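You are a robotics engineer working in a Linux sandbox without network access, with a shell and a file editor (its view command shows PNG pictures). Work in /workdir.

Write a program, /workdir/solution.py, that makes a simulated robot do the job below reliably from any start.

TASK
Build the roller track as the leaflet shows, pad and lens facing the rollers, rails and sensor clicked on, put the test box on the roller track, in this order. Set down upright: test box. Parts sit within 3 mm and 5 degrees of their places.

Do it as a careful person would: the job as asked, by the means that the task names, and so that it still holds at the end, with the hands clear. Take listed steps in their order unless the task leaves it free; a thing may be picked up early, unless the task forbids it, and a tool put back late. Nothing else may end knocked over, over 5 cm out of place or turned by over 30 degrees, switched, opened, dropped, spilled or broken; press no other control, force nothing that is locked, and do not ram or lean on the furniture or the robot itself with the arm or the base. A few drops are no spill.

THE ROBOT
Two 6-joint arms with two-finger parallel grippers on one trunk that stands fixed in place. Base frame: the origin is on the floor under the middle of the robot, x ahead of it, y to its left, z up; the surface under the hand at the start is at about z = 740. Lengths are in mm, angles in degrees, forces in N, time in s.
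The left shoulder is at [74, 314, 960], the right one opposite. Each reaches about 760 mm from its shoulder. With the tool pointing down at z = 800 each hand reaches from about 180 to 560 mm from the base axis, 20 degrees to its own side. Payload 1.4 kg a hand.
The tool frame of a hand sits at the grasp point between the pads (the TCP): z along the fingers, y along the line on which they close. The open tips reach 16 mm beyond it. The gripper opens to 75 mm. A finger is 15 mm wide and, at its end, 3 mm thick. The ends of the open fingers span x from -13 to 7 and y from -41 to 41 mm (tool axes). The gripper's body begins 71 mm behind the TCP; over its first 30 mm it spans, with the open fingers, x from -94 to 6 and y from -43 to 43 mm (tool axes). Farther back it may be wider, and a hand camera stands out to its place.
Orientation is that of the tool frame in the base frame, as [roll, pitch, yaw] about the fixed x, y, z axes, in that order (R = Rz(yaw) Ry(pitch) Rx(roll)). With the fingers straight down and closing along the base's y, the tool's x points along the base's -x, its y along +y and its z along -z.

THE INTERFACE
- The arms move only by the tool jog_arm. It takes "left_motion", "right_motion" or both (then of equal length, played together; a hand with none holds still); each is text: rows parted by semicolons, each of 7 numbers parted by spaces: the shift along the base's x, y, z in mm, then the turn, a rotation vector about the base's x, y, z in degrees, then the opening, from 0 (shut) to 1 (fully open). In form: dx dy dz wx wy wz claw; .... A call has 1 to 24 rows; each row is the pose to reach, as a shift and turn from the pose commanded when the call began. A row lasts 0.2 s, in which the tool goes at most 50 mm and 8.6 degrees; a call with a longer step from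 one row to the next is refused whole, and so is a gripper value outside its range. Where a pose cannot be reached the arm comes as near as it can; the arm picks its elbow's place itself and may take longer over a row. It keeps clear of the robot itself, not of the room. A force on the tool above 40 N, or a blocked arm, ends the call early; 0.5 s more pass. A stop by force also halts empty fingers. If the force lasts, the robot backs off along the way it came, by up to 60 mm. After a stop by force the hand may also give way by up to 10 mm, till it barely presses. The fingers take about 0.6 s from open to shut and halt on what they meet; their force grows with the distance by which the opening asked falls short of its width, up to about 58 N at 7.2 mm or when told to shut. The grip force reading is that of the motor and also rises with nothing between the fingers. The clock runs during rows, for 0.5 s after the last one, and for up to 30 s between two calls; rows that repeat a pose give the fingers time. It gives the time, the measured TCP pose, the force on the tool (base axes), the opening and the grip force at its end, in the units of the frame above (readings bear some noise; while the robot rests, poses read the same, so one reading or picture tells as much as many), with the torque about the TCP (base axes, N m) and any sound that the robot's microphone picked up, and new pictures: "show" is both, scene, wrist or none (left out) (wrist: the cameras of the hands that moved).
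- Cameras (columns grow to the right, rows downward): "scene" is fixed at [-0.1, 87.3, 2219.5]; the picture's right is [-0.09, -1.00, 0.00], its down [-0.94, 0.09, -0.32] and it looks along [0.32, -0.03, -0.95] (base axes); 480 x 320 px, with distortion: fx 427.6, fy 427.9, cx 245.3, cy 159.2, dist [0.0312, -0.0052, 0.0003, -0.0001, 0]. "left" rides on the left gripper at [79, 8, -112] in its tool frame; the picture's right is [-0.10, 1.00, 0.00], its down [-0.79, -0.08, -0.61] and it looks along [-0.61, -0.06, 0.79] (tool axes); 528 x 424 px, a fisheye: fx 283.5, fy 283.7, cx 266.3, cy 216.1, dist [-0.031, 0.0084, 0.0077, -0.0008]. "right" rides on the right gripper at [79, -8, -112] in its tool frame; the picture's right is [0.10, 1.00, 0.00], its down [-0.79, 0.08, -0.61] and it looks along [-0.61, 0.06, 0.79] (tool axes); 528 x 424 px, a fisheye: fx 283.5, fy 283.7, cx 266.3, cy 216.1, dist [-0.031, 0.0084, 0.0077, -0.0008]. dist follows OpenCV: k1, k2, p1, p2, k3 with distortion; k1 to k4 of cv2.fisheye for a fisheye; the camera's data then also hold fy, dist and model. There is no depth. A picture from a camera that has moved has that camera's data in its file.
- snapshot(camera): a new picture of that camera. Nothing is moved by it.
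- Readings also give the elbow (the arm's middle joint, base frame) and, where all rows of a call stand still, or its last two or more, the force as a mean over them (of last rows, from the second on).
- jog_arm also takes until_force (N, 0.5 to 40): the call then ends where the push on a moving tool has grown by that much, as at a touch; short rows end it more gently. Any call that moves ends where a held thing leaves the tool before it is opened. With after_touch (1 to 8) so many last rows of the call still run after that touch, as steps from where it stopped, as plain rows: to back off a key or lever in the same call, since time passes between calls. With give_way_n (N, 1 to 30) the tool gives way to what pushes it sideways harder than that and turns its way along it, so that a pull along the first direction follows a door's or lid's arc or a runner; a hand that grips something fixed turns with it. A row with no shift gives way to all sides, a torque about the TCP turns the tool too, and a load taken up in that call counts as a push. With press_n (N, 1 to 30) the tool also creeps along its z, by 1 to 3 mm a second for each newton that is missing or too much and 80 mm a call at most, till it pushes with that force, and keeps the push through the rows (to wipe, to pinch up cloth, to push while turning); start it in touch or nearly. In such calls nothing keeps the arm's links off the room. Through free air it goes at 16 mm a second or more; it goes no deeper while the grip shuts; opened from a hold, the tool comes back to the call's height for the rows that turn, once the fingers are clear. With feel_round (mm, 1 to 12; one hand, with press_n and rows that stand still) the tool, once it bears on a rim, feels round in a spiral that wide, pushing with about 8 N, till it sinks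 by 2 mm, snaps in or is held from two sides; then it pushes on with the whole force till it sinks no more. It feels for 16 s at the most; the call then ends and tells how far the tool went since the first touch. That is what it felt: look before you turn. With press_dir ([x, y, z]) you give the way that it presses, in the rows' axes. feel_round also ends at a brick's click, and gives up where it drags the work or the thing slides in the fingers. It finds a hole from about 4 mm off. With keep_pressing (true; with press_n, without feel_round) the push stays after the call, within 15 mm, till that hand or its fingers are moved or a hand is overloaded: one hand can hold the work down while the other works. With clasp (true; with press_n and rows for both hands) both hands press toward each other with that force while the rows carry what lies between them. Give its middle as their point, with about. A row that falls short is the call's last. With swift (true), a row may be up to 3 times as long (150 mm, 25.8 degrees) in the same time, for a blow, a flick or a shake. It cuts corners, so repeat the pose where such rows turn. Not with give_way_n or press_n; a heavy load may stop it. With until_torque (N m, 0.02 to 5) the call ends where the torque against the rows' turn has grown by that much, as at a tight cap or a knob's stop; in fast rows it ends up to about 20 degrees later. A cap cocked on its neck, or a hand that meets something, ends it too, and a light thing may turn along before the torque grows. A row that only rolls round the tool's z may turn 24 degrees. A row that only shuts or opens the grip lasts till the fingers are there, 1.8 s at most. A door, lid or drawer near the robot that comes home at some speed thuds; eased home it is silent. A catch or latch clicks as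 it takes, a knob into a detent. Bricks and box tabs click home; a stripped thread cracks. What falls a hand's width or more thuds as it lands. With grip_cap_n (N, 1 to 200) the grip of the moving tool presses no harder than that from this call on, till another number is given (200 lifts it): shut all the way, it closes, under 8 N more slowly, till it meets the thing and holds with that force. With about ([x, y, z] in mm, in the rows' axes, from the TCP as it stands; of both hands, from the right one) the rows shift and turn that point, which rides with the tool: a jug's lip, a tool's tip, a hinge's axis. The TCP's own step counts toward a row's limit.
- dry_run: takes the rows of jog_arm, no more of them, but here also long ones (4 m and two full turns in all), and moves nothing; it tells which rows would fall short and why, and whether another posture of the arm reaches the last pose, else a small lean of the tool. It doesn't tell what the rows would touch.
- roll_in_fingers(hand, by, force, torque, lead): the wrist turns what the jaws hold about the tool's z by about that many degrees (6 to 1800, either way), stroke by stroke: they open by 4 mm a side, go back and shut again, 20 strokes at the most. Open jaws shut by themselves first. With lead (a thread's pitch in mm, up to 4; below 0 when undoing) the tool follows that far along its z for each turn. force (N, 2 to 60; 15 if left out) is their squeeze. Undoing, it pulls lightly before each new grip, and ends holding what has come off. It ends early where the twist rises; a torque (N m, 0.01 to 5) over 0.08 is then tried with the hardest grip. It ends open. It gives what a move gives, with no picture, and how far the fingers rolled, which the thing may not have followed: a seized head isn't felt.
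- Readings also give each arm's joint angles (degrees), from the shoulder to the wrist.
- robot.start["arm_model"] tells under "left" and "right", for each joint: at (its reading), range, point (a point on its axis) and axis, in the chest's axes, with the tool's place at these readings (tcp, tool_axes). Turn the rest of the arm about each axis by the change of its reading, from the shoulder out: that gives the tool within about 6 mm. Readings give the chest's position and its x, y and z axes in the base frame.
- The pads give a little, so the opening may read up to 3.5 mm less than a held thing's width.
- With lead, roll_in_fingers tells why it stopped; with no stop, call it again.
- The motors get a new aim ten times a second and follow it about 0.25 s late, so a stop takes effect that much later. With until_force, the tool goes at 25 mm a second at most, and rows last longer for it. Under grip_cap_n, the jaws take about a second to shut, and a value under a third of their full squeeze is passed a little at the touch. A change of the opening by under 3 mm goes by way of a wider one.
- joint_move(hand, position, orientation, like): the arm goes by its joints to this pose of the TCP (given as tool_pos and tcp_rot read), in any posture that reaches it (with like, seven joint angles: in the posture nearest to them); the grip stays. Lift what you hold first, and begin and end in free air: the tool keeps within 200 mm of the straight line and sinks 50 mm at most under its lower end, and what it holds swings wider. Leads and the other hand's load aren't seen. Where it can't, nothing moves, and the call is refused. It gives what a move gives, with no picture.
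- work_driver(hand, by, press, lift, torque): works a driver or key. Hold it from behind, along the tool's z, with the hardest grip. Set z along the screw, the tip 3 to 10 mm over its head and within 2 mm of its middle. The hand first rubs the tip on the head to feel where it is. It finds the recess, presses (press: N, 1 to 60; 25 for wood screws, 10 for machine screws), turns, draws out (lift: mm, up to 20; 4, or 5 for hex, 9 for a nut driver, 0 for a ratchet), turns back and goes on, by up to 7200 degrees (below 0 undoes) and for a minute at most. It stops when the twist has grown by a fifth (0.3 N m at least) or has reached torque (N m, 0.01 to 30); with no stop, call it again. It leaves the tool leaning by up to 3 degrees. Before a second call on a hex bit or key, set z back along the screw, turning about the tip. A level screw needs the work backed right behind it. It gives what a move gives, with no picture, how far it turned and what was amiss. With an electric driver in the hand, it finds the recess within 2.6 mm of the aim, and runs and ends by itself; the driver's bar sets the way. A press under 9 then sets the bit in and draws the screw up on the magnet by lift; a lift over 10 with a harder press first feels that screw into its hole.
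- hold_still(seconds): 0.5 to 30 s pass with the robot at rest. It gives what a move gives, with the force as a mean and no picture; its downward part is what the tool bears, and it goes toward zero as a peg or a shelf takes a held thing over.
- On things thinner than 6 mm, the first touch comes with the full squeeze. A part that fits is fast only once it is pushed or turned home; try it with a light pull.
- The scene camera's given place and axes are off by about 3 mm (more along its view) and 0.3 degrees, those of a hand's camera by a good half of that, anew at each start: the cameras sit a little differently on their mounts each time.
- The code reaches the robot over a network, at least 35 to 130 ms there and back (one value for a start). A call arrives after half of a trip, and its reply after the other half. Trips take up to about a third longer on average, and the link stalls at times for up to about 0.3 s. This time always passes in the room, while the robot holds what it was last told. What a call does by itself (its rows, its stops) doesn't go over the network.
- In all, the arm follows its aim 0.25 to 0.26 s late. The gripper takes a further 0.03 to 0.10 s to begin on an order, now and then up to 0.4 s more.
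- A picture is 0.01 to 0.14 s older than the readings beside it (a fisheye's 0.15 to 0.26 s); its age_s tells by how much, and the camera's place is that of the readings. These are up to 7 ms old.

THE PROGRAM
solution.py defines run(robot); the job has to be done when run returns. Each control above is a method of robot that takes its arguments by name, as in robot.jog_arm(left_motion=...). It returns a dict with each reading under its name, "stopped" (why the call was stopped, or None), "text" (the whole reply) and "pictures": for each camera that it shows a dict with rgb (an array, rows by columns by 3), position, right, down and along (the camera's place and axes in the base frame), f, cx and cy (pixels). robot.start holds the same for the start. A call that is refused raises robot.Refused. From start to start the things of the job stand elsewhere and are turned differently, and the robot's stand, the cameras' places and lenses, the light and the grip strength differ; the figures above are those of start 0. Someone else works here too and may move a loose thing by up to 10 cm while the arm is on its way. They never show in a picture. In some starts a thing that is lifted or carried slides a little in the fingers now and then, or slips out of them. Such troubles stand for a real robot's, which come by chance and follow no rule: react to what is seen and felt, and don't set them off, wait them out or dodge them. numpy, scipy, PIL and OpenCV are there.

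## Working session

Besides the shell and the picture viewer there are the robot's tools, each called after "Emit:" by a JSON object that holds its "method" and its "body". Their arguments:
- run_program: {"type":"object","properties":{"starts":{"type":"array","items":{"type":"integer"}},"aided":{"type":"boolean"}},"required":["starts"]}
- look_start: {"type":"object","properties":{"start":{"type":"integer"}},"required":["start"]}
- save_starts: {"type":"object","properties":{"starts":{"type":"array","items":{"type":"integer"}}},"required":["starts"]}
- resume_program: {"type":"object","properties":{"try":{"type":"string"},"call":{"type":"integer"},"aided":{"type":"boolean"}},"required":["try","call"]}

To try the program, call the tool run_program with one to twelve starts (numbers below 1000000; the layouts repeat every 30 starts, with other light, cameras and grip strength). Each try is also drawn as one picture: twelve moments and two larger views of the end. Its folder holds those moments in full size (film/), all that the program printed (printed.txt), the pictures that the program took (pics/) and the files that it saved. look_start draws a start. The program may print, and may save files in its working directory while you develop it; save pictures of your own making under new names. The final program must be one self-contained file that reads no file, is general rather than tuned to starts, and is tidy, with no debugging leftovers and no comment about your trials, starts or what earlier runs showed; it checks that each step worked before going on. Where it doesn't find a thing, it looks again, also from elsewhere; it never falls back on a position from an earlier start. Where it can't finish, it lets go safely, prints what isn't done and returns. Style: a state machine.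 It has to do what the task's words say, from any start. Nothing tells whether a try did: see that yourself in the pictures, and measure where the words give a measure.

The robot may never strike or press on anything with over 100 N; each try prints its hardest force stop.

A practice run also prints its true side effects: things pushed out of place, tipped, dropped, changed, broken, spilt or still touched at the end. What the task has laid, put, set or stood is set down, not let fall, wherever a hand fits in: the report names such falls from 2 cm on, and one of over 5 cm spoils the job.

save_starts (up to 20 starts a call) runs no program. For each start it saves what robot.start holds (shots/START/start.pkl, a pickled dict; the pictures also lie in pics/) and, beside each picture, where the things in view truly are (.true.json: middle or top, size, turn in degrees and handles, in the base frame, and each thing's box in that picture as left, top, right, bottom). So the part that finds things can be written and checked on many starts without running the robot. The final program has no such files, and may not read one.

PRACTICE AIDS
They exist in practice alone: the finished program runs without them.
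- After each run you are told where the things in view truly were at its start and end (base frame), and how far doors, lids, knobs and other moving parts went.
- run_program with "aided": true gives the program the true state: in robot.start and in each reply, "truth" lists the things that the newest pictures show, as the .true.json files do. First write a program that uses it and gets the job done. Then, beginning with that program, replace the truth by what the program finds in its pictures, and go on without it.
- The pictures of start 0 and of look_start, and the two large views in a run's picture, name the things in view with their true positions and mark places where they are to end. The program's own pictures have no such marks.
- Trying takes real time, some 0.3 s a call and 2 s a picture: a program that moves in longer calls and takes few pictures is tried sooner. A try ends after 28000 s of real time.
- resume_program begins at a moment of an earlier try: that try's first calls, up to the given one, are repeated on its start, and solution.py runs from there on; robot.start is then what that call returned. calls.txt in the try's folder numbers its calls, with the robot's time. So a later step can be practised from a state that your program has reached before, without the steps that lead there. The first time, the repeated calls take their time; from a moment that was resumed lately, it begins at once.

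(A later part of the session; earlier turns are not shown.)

```bash
cd /workdir/dev; cat src/p3_vision.py src/p4_arm.py
```

```text
# ---------------------------------------------------------------------------------------------
# Edge fitting. M is always the pose of a shape in the camera's axes.
# ---------------------------------------------------------------------------------------------

def sample(image, uv):
    uv = np.asarray(uv, np.float32)
    return cv2.remap(image, uv[..., 0], uv[..., 1], cv2.INTER_LINEAR, borderMode=cv2.BORDER_REPLICATE)


class View:
    """A picture, its camera, a mask of the pixels that the robot does not cover, and how the table's grey shows."""

    def __init__(self, picture, grey=None):
        self.rgb = np.ascontiguousarray(picture['rgb'])
        self.smooth = cv2.GaussianBlur(self.rgb.astype(np.float32), (0, 0), 0.6)
        self.focal = np.array([picture['f'], picture.get('fy', picture['f'])])
        self.centre = np.array([picture['cx'], picture['cy']])
        self.bend, self.fisheye = np.asarray(picture['dist'], float), picture.get('model') == 'fisheye'
        U, _, Vt = np.linalg.svd(np.array([picture['right'], picture['down'], picture['along']], float).T)
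        self.T = pose(picture['position'], U @ Vt)
        self.colours, self.free = {}, np.ones(self.rgb.shape[:2], np.uint8)
        if self.fisheye:
            rows, columns = np.indices(self.free.shape)
            self.free[np.hypot(columns - self.centre[0], rows - self.centre[1]) > 1.02 * self.focal[0]] = 0
        self.grey = self.table_grey() if grey is None else grey

    def table_grey(self):
        uv = self.pixels(grid(range(200, 700, 10), span(500, 10), [TABLE]))
        table = sample(self.smooth, uv[self.sees(uv)][None])[0]
        return np.median(table[table.sum(1) >= np.percentile(table.sum(1), 35)], 0)

    def project(self, P):
        k = self.bend
        if self.fisheye:
            radius = np.maximum(np.hypot(P[..., 0], P[..., 1]), 1e-9)
            angle = np.minimum(np.arctan2(radius, P[..., 2]), 1.5)
            s = angle * angle
            scale = angle * (1 + s * (k[0] + s * (k[1] + s * (k[2] + s * k[3])))) / radius
            return P[..., :2] * scale[..., None] * self.focal + self.centre
        q = P[..., :2] / np.maximum(P[..., 2:], 1.0)
        s = np.minimum((q * q).sum(-1, keepdims=True), 2.0)
        skew = 2 * q * (q @ k[[3, 2]])[..., None] + s * k[[3, 2]]
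        return (q * (1 + s * (k[0] + s * (k[1] + s * k[4]))) + skew) * self.focal + self.centre

    def pixels(self, points):
        """Where points of the base frame show."""
        return self.project(carry(inv(self.T), points))

    def looks_down_on(self, T):
        way = self.T[:3, 3] - T[:3, 3]
        return way[2] > 0.75 * norm(way)

    def sees(self, uv):
        height, width = self.free.shape
        u, v = np.rint(uv[..., 0]).astype(int), np.rint(uv[..., 1]).astype(int)
        inside = (u > 2) & (v > 2) & (u < width - 3) & (v < height - 3)
        return inside & (self.free[np.clip(v, 0, height - 1), np.clip(u, 0, width - 1)] > 0)

    def cover(self, P, margin):
        """Takes the convex outline of points in camera axes out of the free pixels."""
        hull = cv2.convexHull(np.rint(np.clip(self.project(P), -2000, 2000)).astype(np.int32))
        cv2.fillConvexPoly(self.free, hull, 0)
        cv2.polylines(self.free, [hull], True, 0, 2 * margin + 1)

    def without(self, blocks):
        """A copy of the view with blocks (pose, low corner, high corner) covered."""
        view = copy.copy(self)
        view.free = self.free.copy()
        for T, low, high in blocks:
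            corners = grid(*(np.linspace(a, b, 4) for a, b in zip(low, high)))
            view.cover(carry(inv(self.T) @ T, corners), 1)
        return view

    def cover_gripper(self, mount, opening):
        to_camera = inv(mount)
        for side in (1, -1):
            sections = []
            for z, thick, back in FINGER:
                inner = opening / 2 + 0.04 * (16 - z)
                sections.append([(FINGER_FRONT, side * inner, z), (FINGER_FRONT, side * (inner + thick), z),
                                 (back, side * inner, z), (back, side * (inner + 3), z)])
            sections.append([(x, y, -66) for x, y, _ in sections[-1]])
            for pair in zip(sections, sections[1:]):
                self.cover(carry(to_camera, np.vstack(pair)), 2)
        for y in span(42, 14):
            self.cover(carry(to_camera, grid([-94, 6], [y - 7, y + 7], [-62, -90, -140])), 4)


def visible_edges(view, shape, M, others=()):
    """The shape's edge points that show, their pixels and the edges' normals there."""
    eye = inv(M)[:3, 3]
    points, tangents = shape.outline(eye)
    P = carry(M, points)
    uv = view.project(P)
    step = view.project(P + 0.2 * tangents @ M[:3, :3].T) - uv
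    keep = np.flatnonzero(view.sees(uv) & (norm(step) * norm(P) > 0.06 * view.focal[0]))
    keep = keep[~shape.hides(eye, points[keep])]
    for other, M_other in others:
        back = inv(M_other)
        keep = keep[~other.hides(back[:3, 3], carry(back, P[keep]), 1.0)]
    return points[keep], uv[keep], step[keep][:, ::-1] * [-1, 1] / norm(step[keep])[:, None]


def edges_near(view, uv, normal, reach):
    """Offsets and strengths of the picture's four strongest edges along each normal."""
    offsets = np.arange(-reach - 2, reach + 3.0)
    line = uv[:, None] + offsets[:, None] * normal[:, None]
    aside = 1.2 * normal[:, None, ::-1] * [1, -1]
    profile = sum(sample(view.smooth, line + k * aside) for k in (-1, 0, 1)) / 3
    slope = np.sqrt(((profile[:, 2:] - profile[:, :-2]) ** 2).mean(2)) / 2
    a, b, c = slope[:, :-2], slope[:, 1:-1], slope[:, 2:]
    peaks = np.where((b >= a) & (b > c) & view.sees(line[:, 2:-2]), b, 0)
    places = offsets[2:-2] + 0.5 * (a - c) / np.minimum(a - 2 * b + c, -1e-6)
    best = np.argsort(-peaks, axis=1)[:, :4]
    return np.take_along_axis(places, best, 1), np.take_along_axis(peaks, best, 1)


def soft_match(offsets, strengths, sigma):
    weights = np.clip((strengths - 1.5) / 5, 0, 1) * np.exp(-0.5 * np.minimum((offsets / sigma) ** 2, 60))
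    total = weights.sum(1)
    return (weights * offsets).sum(1) / np.maximum(total, 1e-9), total / (total + 0.15)


def edge_maps(view, blur):
    """Edge strength in eight directions."""
    gx, gy = cv2.Sobel(view.smooth, -1, 1, 0, scale=1 / 8), cv2.Sobel(view.smooth, -1, 0, 1, scale=1 / 8)
    xx, yy, xy = (gx * gx).mean(2), (gy * gy).mean(2), (gx * gy).mean(2)
    strength, angle = np.clip((np.sqrt(xx + yy) - 1.5) / 6, 0, 1) * view.free, np.arctan2(2 * xy, xx - yy)
    return np.stack([cv2.GaussianBlur((strength * np.cos(angle - k * np.pi / 4)).astype(np.float32), (0, 0), blur)
                     for k in range(8)])


def direction_index(normal):
    return np.rint(np.arctan2(normal[..., 1], normal[..., 0]) * 8 / np.pi).astype(int) % 8


def search(view, shape, M, about, moves, others=(), count=3):
    """The best few poses among M moved by each twist in moves, taken in the axes of the pose about."""
    points, uv, normal = visible_edges(view, shape, M, others)
    if len(points) < 8:
        return []
    every = slice(None, None, len(points) // 300 + 1)
    points, uv, direction = points[every], uv[every], direction_index(normal[every])
    maps = edge_maps(view, 1.5)
    flow = (view.project(carry(about @ twist(0.1 * np.eye(6)) @ inv(about) @ M, points)) - uv) * 10
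    u, v = (np.clip(uv[:, i] + 0.5 + moves @ flow[:, :, i], 0, maps.shape[2 - i] - 1).astype(np.int32) for i in (0, 1))
    score = maps[direction, v, u].mean(1)
    found = []
    for _ in range(count):
        best = score.argmax()
        found.append(about @ twist(moves[best]) @ inv(about) @ M)
        score[np.hypot(u[:, ::8] - u[best, ::8], v[:, ::8] - v[best, ::8]).mean(1) < 4] = -1
    return found


class Fit:
    """A shape's fitted pose M, the share of its edge points that found an edge, and their number."""

    def __init__(self, M, share=0.0, count=0):
        self.M, self.share, self.count = M, share, count

    def good(self, share=0.5, count=25):
        return self.share >= share and self.share * self.count >= count


def refine(view, shape, M, expected, about, spread, others=(), sigmas=(3, 2, 1.4, 1, 0.7, 0.7)):
    """Pulls M onto the picture's edges. It may leave expected by spread, in the axes of about."""
    stiffness = np.diag(4 / np.asarray(spread, float) ** 2)
    fit = Fit(M)
    for sigma in sigmas:
        points, uv, normal = visible_edges(view, shape, M, others)
        if len(points) < 8:
            return Fit(M)
        offsets, strengths = edges_near(view, uv, normal, int(2.5 * sigma + 1.5))
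        nudged = view.project(carry(about @ twist(0.01 * np.eye(6)) @ inv(about) @ M, points))
        J = ((nudged - uv) * normal).sum(-1).T / 0.01
        away, step = untwist(inv(about) @ M @ inv(expected) @ about), np.zeros(6)
        for _ in range(4):
            residual, weight = soft_match(offsets - (J @ step)[:, None], strengths, sigma)
            A = J.T * weight / (sigma + 0.5) ** 2
            step += np.linalg.solve(A @ J + stiffness, A @ residual - stiffness @ (away + step))
        M = about @ twist(step) @ inv(about) @ M
        fit = Fit(M, weight.mean(), len(weight))
    return fit


def best_fit(view, shape, starts, expected, about, spread, others=(), trust=0.0):
    """The best of the fits from several starts. To beat the first, another has to be better by trust."""
    fits = [refine(view, shape, M, expected, about, spread, others) for M in starts]
    most = max(fit.count for fit in fits)
    return max(fits, key=lambda fit: (fit.share + trust * (fit is fits[0])) * min(fit.count, 0.8 * most))


# ---------------------------------------------------------------------------------------------
# The arms
# ---------------------------------------------------------------------------------------------

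JOINT_STIFFNESS = np.array([80, 80, 80, 10, 10, 10]) * 1000 * (np.pi / 180) ** 2   # N mm per degree, per degree
JOINT_FRICTION = np.array([0.17, 0.38, 0.22, 0.25, 0.22, 0.2])     # by so much a joint stops short of its aim
USUAL_BEND = np.array([0, 0.5, 1.0, 1.0, 0, 0])                    # by so much it truly lies beyond its reading


class Sightings:
    """Learns from camera fixes how the true tool pose differs from its reading (a Gaussian process)."""

    def __init__(self, hand):
        self.hand, self.places, self.errors, self.weights = hand, [], [], []

    def place(self, T):
        q = joints_of(self.hand, posture_of(self.hand, T))
        map_error = np.eye(6)
        map_error[:3, 3:] = np.cross(np.eye(3), T[:3, 3] - (450, 0, TABLE)).T * np.pi / 180
        return q, joint_jacobian(self.hand, q), map_error * [6, 6, 2, 0.1, 0.1, 0.5]

    @staticmethod
    def covariance(a, b):
        apart = ((a[0] - b[0]) ** 2).sum() / 2
        return (a[1] @ b[1].T * (1.0 + 0.25 * np.exp(-apart / 45 ** 2)) + a[2] @ b[2].T
                + np.diag([0.5] * 3 + [0.02] * 3) * np.exp(-apart / 12 ** 2))

    def error(self, read):
        here = self.place(read)
        return here[1] @ USUAL_BEND + sum(self.covariance(here, p) @ w for p, w in zip(self.places, self.weights))

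    def add(self, read, true):
        """The newest fix holds exactly; it replaces those that were made close by."""
        here = self.place(read)
        kept = [i for i, p in enumerate(self.places) if norm(p[0] - here[0]) > 12][-20:]
        self.places = [self.places[i] for i in kept] + [here]
        self.errors = [self.errors[i] for i in kept] + [difference(read, true) - here[1] @ USUAL_BEND]
        K = np.block([[self.covariance(a, b) for b in self.places] for a in self.places])
        noise = np.r_[([2.0] * 3 + [0.1] * 3) * len(kept), [1e-6] * 6]
        self.weights = np.linalg.solve(K + np.diag(noise), np.concatenate(self.errors)).reshape(-1, 6)


def eased(count):
    """Fractions of a way that start and end gently."""
    speed = np.minimum(np.minimum(np.arange(count), np.arange(count)[::-1]) + 0.6, 2)
    return np.cumsum(speed) / speed.sum()


def cut_up(start, aims):
    """The aims, with more poses in between wherever a step is too long for one row."""
    rows = []
    for a, b in zip([start, *aims], aims):
        way = difference(a, b)
        count = int(max(norm(way[:3]) / 49, norm(way[3:]) / 8.5)) + 1
        rows += list(displaced(a, np.outer(np.arange(1, count + 1) / count, way)))
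    return np.array(rows)


class Arm:
    """read is the pose that the motors report, aim the one last commanded, true() the best guess."""

    def __init__(self, robot, hand, sightings):
        self.robot, self.hand, self.mount = robot, hand, MOUNT[hand]
        self.sightings, self.calibrated, self.clicked, self.sag = sightings, False, False, np.zeros(6)
        self.grey = View(robot.start['pictures'][hand]).grey
        self.note(robot.start)
        self.aim, self.claw, self.parked = self.read, min(self.opening / FULL_OPENING, 1), False

    def note(self, reply):
        angles = reply[f'{self.hand}_tcp_rot']
        self.read = pose(reply[f'{self.hand}_tool_pos'], Rotation.from_euler('xyz', angles, degrees=True).as_matrix())
        self.opening = reply[f'{self.hand}_grip_width']
        return self.listen(reply)

    def listen(self, reply):
        """A part snaps as it clicks on, and pops as it comes off again."""
        for line in reply['text'].split('\n'):
            if line.startswith('heard') and ('snap' in line or 'pop' in line):
                self.clicked = line.rfind('snap') > line.rfind('pop')
        return reply

    def true(self):
        return displaced(self.read, self.sightings.error(self.read))

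    def ray(self):
        return self.true()[:3, :3] @ GAZE

    def reading_for(self, T):
        read = T
        for _ in range(3):
            read = displaced(T, -self.sightings.error(read))
        return read

    def rows(self, aims):
        return '; '.join(' '.join(f'{value:.3f}' for value in (*row, self.claw)) for row in difference(self.aim, aims))

    def aim_here(self, reply):
        """Makes the present reading the commanded pose, unless a stop has done so already."""
        self.aim = self.read
        if 'the commanded pose is now the measured one' not in reply['text']:
            self.note(self.robot.joint_move(hand=self.hand, position=list(reply[f'{self.hand}_tool_pos']),
                                            orientation=list(reply[f'{self.hand}_tcp_rot']),
                                            like=list(reply[f'{self.hand}_joint angles'])))

    def play(self, aims, **options):
        """Commands the poses one after the other."""
        aims = cut_up(self.aim, aims)
        for first in range(0, len(aims), 24):
            part = aims[first:first + 24]
            reply = self.note(self.robot.jog_arm(**{f'{self.hand}_motion': self.rows(part)}, **options))
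            self.aim, self.parked = part[-1], False
            if reply['stopped'] or 'short by' in reply['text']:
                self.aim_here(reply)
                if reply['stopped'] or not close(self.read, aims[-1], 15, 5):
                    raise Trouble(f'the {self.hand} arm stopped: {reply["stopped"] or "out of reach"}')

    def aim_at(self, aim, step=25.0, **options):
        way = difference(self.aim, aim)
        count = int(max(norm(way[:3]) / step, norm(way[3:]) / 5) + 0.7) + 1
        self.play(displaced(self.aim, eased(count)[:, None] * way), **options)

    def joints(self, T):
        return joints_of(self.hand, posture_of(self.hand, T))

    def aim_for(self, T, friction=1.0):
        """The aim at which the tool comes to rest at a true pose."""
        goal = self.joints(self.reading_for(T))
        beyond = friction * JOINT_FRICTION * np.tanh((goal - self.joints(self.read)) / 0.3)
        return tool_at(self.hand, within_limits(goal + self.sag + beyond))

    def move(self, T, step=25.0):
        """A straight move through free air to a true pose; what is left over teaches how the arm sags."""
        self.aim_at(self.aim_for(T), step)
        left_over = self.joints(self.reading_for(T)) - self.joints(self.read)
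        if np.abs(left_over).max() < 2:
            self.sag = np.clip(self.sag + 0.2 * np.clip(left_over, -1, 1), -0.8, 0.8)

    def follow(self, way, pace=1.0):
        """Plays way(fractions), a path of aims, in as few rows as the pace allows."""
        for count in range(2, 200):
            aims = np.concatenate([self.aim[None], way(eased(count))])
            steps = difference(aims[:-1], aims[1:])
            if norm(steps[:, :3]).max() < 48 * pace and norm(steps[:, 3:]).max() < 8.4 * pace:
                break
        self.play(aims[1:])

    def loaded(self, aim, force):
        """The aim at which the soft joints add a push straight down."""
        q = self.joints(aim)
        return tool_at(self.hand, within_limits(q - force * joint_jacobian(self.hand, q)[2] / JOINT_STIFFNESS))

    def set_opening(self, opening, **options):
        self.claw = float(np.clip(opening / FULL_OPENING, 0, 1))
        self.play(self.aim[None], **options)

    def reaches(self, T):
        """Whether the controller would let the tool go straight to a true pose."""
        return 'short' not in self.robot.dry_run(**{f'{self.hand}_motion': self.rows(self.aim_for(T)[None])})['text']

    def calibrate(self, view):
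        """Finds from the fingers' edges how the camera sits on its mount."""
        shape, M = finger_shape(self.opening), inv(self.mount)
        starts = search(view, shape, M, np.eye(4), grid(span(4, 1), span(4, 1), span(3, 1.5), [0], [0], [0]))
        fit = best_fit(view, shape, starts, M, np.eye(4), (1.2, 1.2, 1.0, 0.12, 0.12, 0.12))
        if fit.good(0.6):
            self.mount, self.calibrated = inv(fit.M), True

    def come_to_rest(self):
        for _ in range(4):
            before = self.read
            self.note(self.robot.hold_still(seconds=0.5))
            if close(before, self.read, 0.8, 0.2):
                break

    def look(self):
        self.come_to_rest()
        view = View(self.listen(self.robot.snapshot(camera=self.hand))['pictures'][self.hand], self.grey)
        if not self.calibrated:
            self.calibrate(view)
        view.cover_gripper(self.mount, self.opening)
        view.T = self.true() @ self.mount
        return view

    def anchor(self, view, T):
        """Takes T as the true pose of the camera in this view."""
        view.T = T
        self.sightings.add(self.read, T @ inv(self.mount))
```

```bash
cd /workdir/dev; cat src/p5_planner.py
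```

```text
# ---------------------------------------------------------------------------------------------
# The map and the planner
# ---------------------------------------------------------------------------------------------

TABLE_SOLIDS = [((400, 0, TABLE - 200), (900, 1200, 200), 0)]
ROBOT_SOLIDS = [((40, 0, 835), (109, 423, 20), 0), ((-20, 0, 900), (121, 141, 400), 0)]    # less the map's error
LEAFLET_SOLIDS = [((0, 160, -40), (212, 162, 41), 0)]
LOOK_HEIGHT = 75.0


class Thing:
    """A part at pose T. seat is its pose in the frame once it is built in.

    sure tells whether it is known how it faces; fallen, that it may have come to rest anyhow near T.
    """

    def __init__(self, kind, T, seat=None):
        self.kind, self.T, self.seat = kind, T, seat
        self.sure, self.fallen, self.misses = not kind.front, False, 0

    def doubt(self):
        if self.kind.falls:
            self.sure, self.fallen = False, True


class Obstacles:
    """Rounded boxes, each with the distance that one would like to keep from it."""

    def __init__(self, members):
        solids = [(T @ pose(middle), half, radius, wish) for T, group, wish in members for middle, half, radius in group]
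        back, self.half, self.radius, self.wish = (np.array(column) for column in zip(*solids))
        self.back = inv(back)

    def distances(self, points, radii, only=slice(None)):
        """For points (... x n x 3) with radii: the least distance from each solid."""
        back = self.back[only]
        local = (points @ back[:, :3, :3].reshape(-1, 3).T).reshape(points.shape[:-1] + (-1, 3)) + back[:, :3, 3]
        out = np.abs(local) - self.half[only]
        gap = np.sqrt((np.maximum(out, 0) ** 2).sum(-1)) + np.minimum(out.max(-1), 0)
        return (gap - np.reshape(radii, (-1, 1))).min(-2) - self.radius[only]

    def cost(self, points, radii):
        """For each set of balls: infinite if they touch, else rising as they come closer than wished."""
        flock = points.reshape(-1, 3)
        middle = (flock.min(0) + flock.max(0)) / 2
        near = self.distances(middle[None], norm(flock - middle).max() + 60) < 0
        gaps = self.distances(points, radii, near)
        lack = np.maximum(1 - gaps / self.wish[near], 0)
        return np.where(gaps.min(-1) < 0.8, np.inf, 40 * (lack ** 2).sum(-1))


def part_balls(kind):
    """Balls that roughly fill a part."""
    radius = min(kind.half.min(), 14)
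    middles = grid(*(np.linspace(radius - h, h - radius, int((h - radius) / 10 + 0.99) + 1) for h in kind.half))
    return np.c_[middles, np.full(len(middles), radius + 2)]


def robot_balls(hand, tools, balls):
    """The balls that ride on the tool and those of the arm, for a stack of tool poses."""
    middles, radii = arm_balls(hand, posture_of(hand, tools))
    return np.concatenate([carry(tools, balls[:, :3]), middles], 1), np.r_[balls[:, 3], radii]


def arm_solids(hand, tool, opening):
    middles, radii = robot_balls(hand, tool[None], gripper_balls(round(opening)))
    return [(middle, (0, 0, 0), radius) for middle, radius in zip(middles[0], radii)]


class Site:
    """Where everything stands, how each arm errs, and the tool poses at which a hand has had trouble.

    waiting holds the solids of an arm that stands still while the other works close by.
    dropped are the kinds of part that have slipped out, and may no longer be upright.
    """

    def __init__(self):
        self.frame = self.cradle = self.leaflet = None
        self.sightings = {hand: Sightings(hand) for hand in SIDE}
        self.things, self.waiting, self.dropped, self.shunned = [], [], set(), {hand: [] for hand in SIDE}

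    def obstacles(self, without=None, wary=0):
        members = [(np.eye(4), TABLE_SOLIDS, 3), (np.eye(4), ROBOT_SOLIDS, 50), (self.leaflet, LEAFLET_SOLIDS, 35),
                   (self.frame, FRAME_SOLIDS, 6), (self.cradle, CRADLE_SOLIDS, 5), (np.eye(4), self.waiting, 30)]
        members += [(thing.T, thing.kind.solids, 5 if thing.kind.round or thing.seat is not None else 18)
                    for thing in self.things if thing is not without]
        return Obstacles([(T, solids, wish + wary) for T, solids, wish in members if T is not None])

    def work_area(self):
        """The middle and the reach of the table's top around the frame."""
        return self.frame[:2, 3] + (50, 0), np.array([290, 620])

    def missing(self):
        return [kind for kind, count in STOCK.items() for _ in range(count - sum(t.kind is kind for t in self.things))]

    def slots(self, holder):
        height = AXLE_HEIGHT if holder is self.frame else CRADLE_AXLE_HEIGHT
        return [holder @ pose((x, 0, height)) for x in SLOT_X]

    def taken(self, T):
        return any(norm(thing.T[:3, 3] - T[:3, 3]) < 12 for thing in self.things)

    def rests_in(self, holder, thing):
        return thing.kind.round and holder is not None and any(norm(thing.T[:3, 3] - T[:3, 3]) < 8 for T in self.slots(holder))

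    def model(self, holder, without=None):
        """The shape of the frame or the cradle with what is in it, and the things that it includes."""
        inside = [thing for thing in self.things if thing is not without
                  and (self.rests_in(holder, thing) or holder is self.frame and thing.seat is not None)]
        members = [(thing.kind.shape, carry(inv(holder), thing.T[:3, 3])) for thing in inside]
        return Shape.union([(FRAME if holder is self.frame else CRADLE, np.zeros(3))] + members), inside

    def over_frame(self, thing, margin=0):
        x, y, _ = carry(inv(self.frame), thing.T[:3, 3])
        return abs(x - 15) < 185 + margin and abs(y - 12) < 103 + margin

    def on_table(self, thing):
        return not thing.kind.round and thing.T[2, 3] < TABLE + thing.kind.half[2] + 15

    def built_up_to(self, kind):
        """A copy of the map as it will be when the turn of a kind of part comes."""
        site, steps = copy.copy(self), leaflet_steps()
        earlier = dict(steps[:[step[0] for step in steps].index(kind)])
        site.things = ([thing for thing in self.things if thing.kind not in earlier]
                       + [Thing(sort, self.frame @ seat, seat) for sort, seats in earlier.items() for seat in seats])
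        return site

    def in_the_way(self, thing):
        """Whether a loose part reaches in between the frame's plates."""
        x, y, _ = carry(inv(self.frame) @ thing.T, thing.kind.skin).T
        return thing.seat is None and not self.rests_in(self.frame, thing) and ((x > -145) & (x < 174) & (np.abs(y) < 66)).any()

    def filled(self, seat):
        return any(thing.seat is not None and np.allclose(thing.seat, seat) for thing in self.things)

    def open_step(self):
        """The first step that is not done: its kind of part and its empty seats."""
        for kind, seats in leaflet_steps():
            empty = [seat for seat in seats if not self.filled(seat)]
            if empty:
                return kind, empty
        return None, []

    def spots(self, thing):
        """Poses at which a part can be put by, each with a cost for the lack of room there."""
        if thing.kind.round:
            return [(T, 0) for holder in (self.frame, self.cradle) for T in self.slots(holder) if not self.taken(T)]
        balls, obstacles = part_balls(thing.kind), self.obstacles(without=thing)
        (middle, reach), spots = self.work_area(), []
        for yaw in range(0, 360 // len(thing.kind.turns), 30):
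            T = np.array([flat(x, y, yaw, TABLE + thing.kind.half[2]) for x, y in middle + grid(range(-250, 101, 50), span(450, 50))])
            room = obstacles.distances(carry(T, balls[:, :3]), balls[:, 3], slice(1, None)).min(1)
            x, y, _ = carry(inv(self.frame), T[:, :3, 3]).T
            within = (np.abs(carry(T, balls[:, :3])[..., :2] - middle) < reach - 15).all((1, 2))
            good = within & (room > 22) & ((np.abs(x) > 190) | (np.abs(y) > 90))
            spots += [(spot, max(0, 60 - r) / 5) for spot, r in zip(T[good], room[good])]
        return spots


def blindness(kind, grasp):
    """The cost of a grasp in which the hand camera looks at the part end on, or has the fingers before its eye."""
    if kind.eye is None:
        return 0
    x, _, z = carry(inv(grasp), [kind.eye, np.multiply(kind.eye, (-1, -1, 1))]).T
    clear = ((x > 22) & (x < 79 + 0.02 * (z + 112)) & (z > -70)).any()
    return 12 * (not clear) + max(0, kind.half[2] + 40 - carry(grasp, CAMERA_PLACE)[2])


def grasps_of(kind, grips, leans):
    """Tool poses in the part's axes, with the width between the fingers and a cost for each."""
    tools, widths, costs = [], [], []
    itself, thin = Obstacles([(np.eye(4), kind.solids, 1)]), np.eye(3)[kind.half[:2].argmin()]
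    for axis, point, width, cost in grips:
        closing, body = np.eye(3)[axis], gripper_balls(opening_for(kind, width))
        body, ahead = body[body[:, 2] < -45], (0, 0, -1) if axis < 2 else -np.sign(point) * thin
        for y in (closing, -closing):
            for lean in leans:
                z = rot(lean * closing) @ ahead
                G = pose(point, np.c_[np.cross(y, z), y, z])
                crowding = 0.5 * max(0, 14 - itself.distances(carry(G, body[:, :3]), body[:, 3]).min()) ** 2
                if crowding < 50:
                    tools.append(G)
                    widths.append(width)
                    costs.append(cost + crowding + (blindness(kind, G) if axis < 2 else 0))
    return np.array(tools), np.array(widths), np.array(costs)


def opening_for(kind, width):
    return min(width + 2 * kind.gap, FULL_OPENING)


def lying_grips(kind):
    """Grips on a part that lies on its side: the sensor is taken by its sides, the others by top and bottom."""
    axes, depth = np.eye(3), np.maximum(19 - kind.half, kind.half - 14)
    if kind is SENSOR:
        return [(1 - up, side * depth[up] * axes[up] + (0, 0, 12), 2 * kind.half[1 - up], 0) for up in (0, 1) for side in (1, -1)]
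    up = kind.half[:2].argmin()
    return [(2, side * depth[up] * axes[up] + along * axes[1 - up], 2 * kind.half[2], 0) for side in (1, -1) for along in (-50, 50)]


GRASPS = {kind: grasps_of(kind, kind.grips, span(75, 3.75 if kind is SENSOR else 7.5)) for kind in STOCK}


def slants_of(kind):
    """A loose part tips and turns into fingers that close askew: the (tilt, twist, cost) that it allows."""
    tilts, twists = [0] if kind.round else span(44 if kind is RAIL else 22, 11), span(28, 14) if kind is SENSOR else [0]
    return [(tilt, twist, np.hypot(tilt, 0.7 * twist) ** 1.5 / 3.7) for tilt in tilts for twist in twists]


def cants_of(kind):
    """A rail can be started on its pins a little canted, and pressed home afterwards."""
    return [(0, 0, 0)] + [(tilt, 0, 40 + tilt ** 2) for tilt in span(16, 4) if tilt and kind is RAIL]


def backed(T, distance):
    """A tool pose drawn back the way that open fingers leave a part: upward, square to their closing line."""
    y = T[..., :3, 1]
    way = (0, 0, 1) - y * y[..., 2:]
    return pose(T[..., :3, 3] + distance * way / np.maximum(norm(way), 1e-6)[..., None], T[..., :3, :3])


def strain(hand, tools):
    """The cost of working near the ends of the joints, at these tool poses and above them."""
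    u = posture_of(hand, tools)
    room = np.minimum(joint_room(hand, u), joint_room(hand, u + [0, 0, 0.7 * LOOK_HEIGHT, 0, 0, 0]) + 4)
    return np.where(room < -2.5, np.inf, np.maximum(25 - room, 0) ** 2 / 40 + 12 * np.maximum(4 - room, 0))


class Stance:
    """All the ways in which one hand can hold a part at one pose, with their costs.

    Reach is reckoned for all at once; the room for the gripper and the arm's error only when a grasp is asked about.
    """

    def __init__(self, site, hand, thing, T, obstacles, slants=((0, 0, 0),), grasps=None):
        self.hand, self.kind, self.T, self.obstacles, self.sightings = hand, thing.kind, T, obstacles, site.sightings[hand]
        self.grasps = grasps or GRASPS[thing.kind]
        rolls = [turn(y=angle) for angle in (span(40, 8) if thing.kind.round else [0])]
        square = (T @ np.array([a @ b for a in thing.kind.turns for b in rolls])[:, None] @ self.grasps[0]).reshape(-1, 4, 4)
        hinge, up = np.cross(square[:, :3, 1], (0, 0, 1)), np.tile((0, 0, 1), (len(square), 1))
        tools = np.concatenate([displaced(square, np.c_[abs(tilt) / 6 * up, tilt * hinge + twist * up]) for tilt, twist, _ in slants])
        lean = np.degrees(np.arccos(np.clip(-tools[:, 2, 2], -1, 1)))
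        cost = strain(hand, tools) + (lean / 13) ** 2 + np.repeat([slant[2] for slant in slants], len(square))
        cost[np.abs(tools[:, 2, 1]) > 0.8] = np.inf
        self.tools, self.cost = tools.reshape(-1, len(self.grasps[0]), 4, 4), cost.reshape(-1, len(self.grasps[0]))
        for failed in site.shunned[hand]:
            turned = 3 - (self.tools[..., :3, :3] * failed[:3, :3]).sum((-1, -2))
            self.cost += 40 * np.exp(-(norm(self.tools[..., :3, 3] - failed[:3, 3]) / 30) ** 2 - turned / 0.06)
        self.checked = np.zeros(self.cost.shape, bool)

    def tool(self, g):
        return self.tools[self.cost[:, g].argmin(), g]

    def screened(self, tool):
        """Whether something stands between the hand camera and the top of the part."""
        line = np.linspace(raised(self.T, self.kind.half[2])[:3, 3], carry(tool, CAMERA_PLACE), 20)
        return self.obstacles.distances(line[1:], 0).min() < 1

    def firm(self, g):
        """Whether the cheapest way with grasp g was checked for room; if not, it is now."""
        t = self.cost[:, g].argmin()
        if self.checked[t, g]:
            return True
        balls = gripper_balls(opening_for(self.kind, self.grasps[1][g]))
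        way = np.array([backed(self.tools[t, g], distance) for distance in (0, 15, 40)])
        self.cost[t, g] += self.obstacles.cost(*robot_balls(self.hand, way, balls)).max()
        if self.cost[t, g] < np.inf:
            planned, read = strain(self.hand, np.array([way[0], displaced(way[0], -self.sightings.error(way[0]))]))
            self.cost[t, g] += max(0, min(read, 150) - planned) + 25 * self.screened(way[2])
        self.checked[t, g] = True
        return False


def facing_like(kind, T, like):
    """Of the poses that a part looks the same in, the one that is turned least from another."""
    return max((T @ flip for flip in kind.turns), key=lambda option: option[:3, 0] @ like[:3, 0])


class Move:
    """One pick and place. It ends in a seat, or at a place from which the next move goes on."""

    def __init__(self, thing, start, end, seat):
        self.thing, self.hand, self.start, self.end, self.seat = thing, start.hand, start, end, seat
        self.grasp = self.width = self.opening = self.pick = self.place = self.rest = None

    def totals(self):
        return self.start.cost.min(0) + self.end.cost.min(0) + self.end.grasps[2]

    def bound(self):
        return self.totals().min()

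    def settle(self, limit):
        """Chooses the grasp and gives its cost, or infinity if that is not below the limit.

        grasp is the tool in the axes of the held part, pick the tool in those of the part as it lies now.
        place is the pose of the part while it is still held at the end, rest its pose once it is let go.
        """
        while True:
            totals = self.totals()
            g = totals.argmin()
            if totals[g] >= limit:
                return np.inf
            if self.start.firm(g) and self.end.firm(g):
                break
        self.grasp, self.width = self.end.grasps[0][g], self.end.grasps[1][g]
        self.opening = opening_for(self.thing.kind, self.width)
        self.pick, place = inv(self.thing.T) @ self.start.tool(g), self.end.tool(g) @ inv(self.grasp)
        self.rest, feet = facing_like(self.thing.kind, self.end.T, place), self.thing.kind.feet
        self.place = pose((carry(self.rest, feet) - carry(place, feet)).mean(0)) @ place
        return totals[g]


def cheapest(chains, limit=1000.0):
    """Of chains (extra cost, moves) the first move of the cheapest, and the chain's cost."""
    best = None
    bounds = [extra + sum(move.bound() for move in moves) for extra, moves in chains]
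    for i in np.argsort(bounds):
        if bounds[i] >= limit:
            break
        total, moves = chains[i]
        for k, move in enumerate(moves):
            total += move.settle(limit - total - sum(later.bound() for later in moves[k + 1:]))
            if total >= limit:
                break
        else:
            best, limit = moves[0], total
    return best, limit


REGRASP_COST = 30.0


def plan_move(site, things, seat, aside=False):
    """The next move that brings one of the things to the seat; with aside, only to a free spot."""
    direct, stances = [], {}
    for thing in things:
        obstacles = site.obstacles(without=thing)
        starts = [Stance(site, hand, thing, thing.T, obstacles, slants_of(thing.kind)) for hand in SIDE]
        ends = [Stance(site, hand, thing, site.frame @ seat, obstacles, cants_of(thing.kind)) for hand in SIDE]
        stances[thing] = starts, ends
        direct += [(8.0 * thing.misses, [Move(thing, start, end, seat)]) for start, end in zip(starts, ends)]
    best, limit = cheapest([] if aside else direct)
    if limit < REGRASP_COST:
        return best, limit
    thing = min(things, key=lambda t: min(start.cost.min() for start in stances[t][0]) + 8.0 * t.misses)
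    starts, ends = stances[thing]
    chains = []
    for T, crowding in site.spots(thing):
        there = [Stance(site, hand, thing, T, starts[0].obstacles) for hand in SIDE]
        crowding += REGRASP_COST + (norm(T[:3, 3] - thing.T[:3, 3]) + norm(T[:2, 3] - site.frame[:2, 3])) / 200
        chains += [(crowding, [Move(thing, starts[i], there[i], None), Move(thing, there[j], ends[j], seat)])
                   for i in (0, 1) for j in (0, 1)]
    detour, cost = cheapest(chains, limit)
    return (detour, cost) if detour else (best, limit)


def picking_cost(site, thing):
    obstacles = site.obstacles(without=thing)
    starts = [Stance(site, hand, thing, thing.T, obstacles, slants_of(thing.kind)) for hand in SIDE]
    return cheapest([(0, [Move(thing, start, start, None)]) for start in starts])[1] / 2


def gets_hemmed_in(site, thing):
    """Whether a part beside the frame is much harder to pick up once the track is built that far."""
    if not site.on_table(thing) or norm(thing.T[:2, 3] - site.frame[:2, 3]) > 260:
        return False
    later = picking_cost(site.built_up_to(thing.kind), thing)
    log('   hemmed', thing.kind.name, round(later), later > 30 and round(picking_cost(site, thing)))
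    return later > 30 and later > picking_cost(site, thing) + 15


def plan_ending(site, move, held, seat=None):
    """The move as it can end with the part as it is now held: in the seat, else at a free spot. Or None."""
    thing, grasps = move.thing, (inv(held)[None], np.array([move.width]), np.zeros(1))
    obstacles = site.obstacles(without=thing)

    def ending(T, seat, *slants):
        end = Stance(site, move.hand, thing, T, obstacles, *slants, grasps=grasps)
        return [Move(thing, end, end, seat)]

    seated = seat is not None and cheapest([(0, ending(site.frame @ seat, seat, cants_of(thing.kind)))], 400)[0]
    return seated or cheapest([(crowding + norm(T[:3, 3] - move.rest[:3, 3]) / 50, ending(T, None))
                               for T, crowding in site.spots(thing)])[0]


def plan_taking(site, thing, T, giver, tool, opening, limit=1000.0):
    """The move by which the other hand takes a part that the giver's tool holds at pose T, and its cost."""
    site = copy.copy(site)
    site.waiting = arm_solids(giver, tool, opening)
    stance = Stance(site, OTHER[giver], thing, T, site.obstacles(without=thing))
    return cheapest([(0, [Move(thing, stance, stance, None)])], limit)


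def plan_righting(site, thing):
    """The move that begins to stand up a part that has toppled, or None.

    One hand can stand the sensor up, if need be after laying it where there is more room.
    The other parts are held out half upright, for the other hand to take.
    """
    obstacles, small = site.obstacles(without=thing), thing.kind is SENSOR
    grasps = grasps_of(thing.kind, lying_grips(thing.kind), span(135 if small else 60, 7.5))
    slants = slants_of(SENSOR) if small else [(0, 0, 0)]
    starts = [Stance(site, hand, thing, thing.T, obstacles, slants, grasps) for hand in SIDE]

    def moves_to(T):
        return [Move(thing, start, Stance(site, start.hand, thing, T, obstacles, grasps=grasps), None) for start in starts]

    if small:
        spots = site.spots(thing)
        direct, _ = cheapest([(crowding, [move]) for T, crowding in spots for move in moves_to(T)], 120)
        lie = raised(SENSOR.nearest_lie(thing.T), -SENSOR.half[2])
        return direct or cheapest([(crowding, [move, Move(thing, move.end, then.end, None)])
                                   for T, crowding in spots for move, then in zip(moves_to(T @ lie), moves_to(T))])[0]
    best, limit = None, 1000.0
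    half_way = rot(45 * np.cross(thing.T[:3, 2], (0, 0, 1))) @ thing.T[:3, :3]
    offers = [move for x, yaw in grid([300, 380], range(0, 360, 15)) for move in moves_to(flat(x, 0, yaw, TABLE + 210) @ pose(R=half_way))]
    for move in sorted(offers, key=Move.bound):
        cost = move.settle(limit)
        if cost < limit:
            taking, more = plan_taking(site, thing, move.place, move.hand, move.place @ move.grasp, move.opening, limit - cost)
            if taking:
                best, limit = move, cost + more
    log('   righting', limit)
    return best


def parking(hand, eye):
    """A pose beside the robot in which the arm hides the least of the table from a camera at eye."""
    side, table = SIDE[hand], grid(range(200, 700, 40), span(560, 40), [TABLE + 30])
    tools = tool_of(hand, grid(side * np.arange(75, 136, 15), [280], [206], [0], [0], [0]))
    middles, radii = robot_balls(hand, tools, gripper_balls(FULL_OPENING)[-12:])
    rays = (table - eye) / norm(table - eye)[:, None]
    hidden = (norm(np.cross((middles - eye)[:, :, None], rays)) < radii[:, None] + 15).any(1).sum(1)
    return tools[np.argmin(hidden + 2 * np.arange(len(tools)))]


def viewpoint(site, point, distance, hands=tuple(SIDE), unlike=(), length=(0, 0, 0)):
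    """The hand and the tool pose from which a hand camera has a steep, free view of a point, with a length across it."""
    options, obstacles = [], site.obstacles(wary=30)
    for hand, stretch in product(hands, (1, 1.3, 1.7)):
        toward = point - shoulder(hand)
        R = tool_of(hand, grid([np.degrees(np.arctan2(toward[1], toward[0]))], [0], [0], range(-30, 76, 15), [0], span(100, 20)))
        rays = R[:, :3, :3] @ GAZE
        tools = pose(point - stretch * distance * rays - R[:, :3, :3] @ MOUNT[hand][:3, 3], R[:, :3, :3])
        u = posture_of(hand, tools)
        costs = (60 * (1 + rays[:, 2]) + np.maximum(20 - joint_room(hand, u), 0) ** 2 / 10 + np.abs(u[:, 5]) / 50
                 + sum(30 * np.exp(-(norm(rays - ray) / 0.3) ** 2) for ray in unlike) + 60 * (stretch - 1)
                 + np.abs(R[:, :3, 0] @ length) / 10 + obstacles.cost(*robot_balls(hand, tools, gripper_balls(FULL_OPENING))))
        options += [(cost, hand, T) for cost, T, room in zip(costs, tools, joint_room(hand, u)) if room > 3 and cost < np.inf]
    if not options:
        raise Trouble('there is no place to look from')
    return min(options, key=lambda option: option[0])[1:]


def route(hand, start, end, balls, obstacles):
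    """A path between two tool poses, as a function of the fraction: arched as much as it takes to stay clear."""
    u0, u1 = posture_of(hand, start), posture_of(hand, end)

    def joints(s, arch):
        return joints_of(hand, u0 + s[:, None] * (u1 - u0) + np.sin(np.pi * s[:, None]).clip(0) ** 0.8 * [0, *arch, 0, 0, 0])

    def rating(arch):
        q = joints(np.linspace(0, 1, 25), arch)
        room = obstacles.distances(*robot_balls(hand, tool_at(hand, within_limits(q)), balls))
        wished = np.minimum(np.maximum(obstacles.wish + 10, 22), np.minimum(room[0], room[-1]) - 2)
        return min((room - wished).min(), room_in(q[1:-1]).min() - 1, 0)

    ratings = {}
    for arch in sorted(map(tuple, grid([0, -50, 40, -110], [0, 25, 55, 100, 160])), key=norm):
        ratings[arch] = rating(arch)
        if ratings[arch] == 0:
            break
    arch = max(ratings, key=ratings.get)
    return lambda s: tool_at(hand, within_limits(joints(s, arch)))
```

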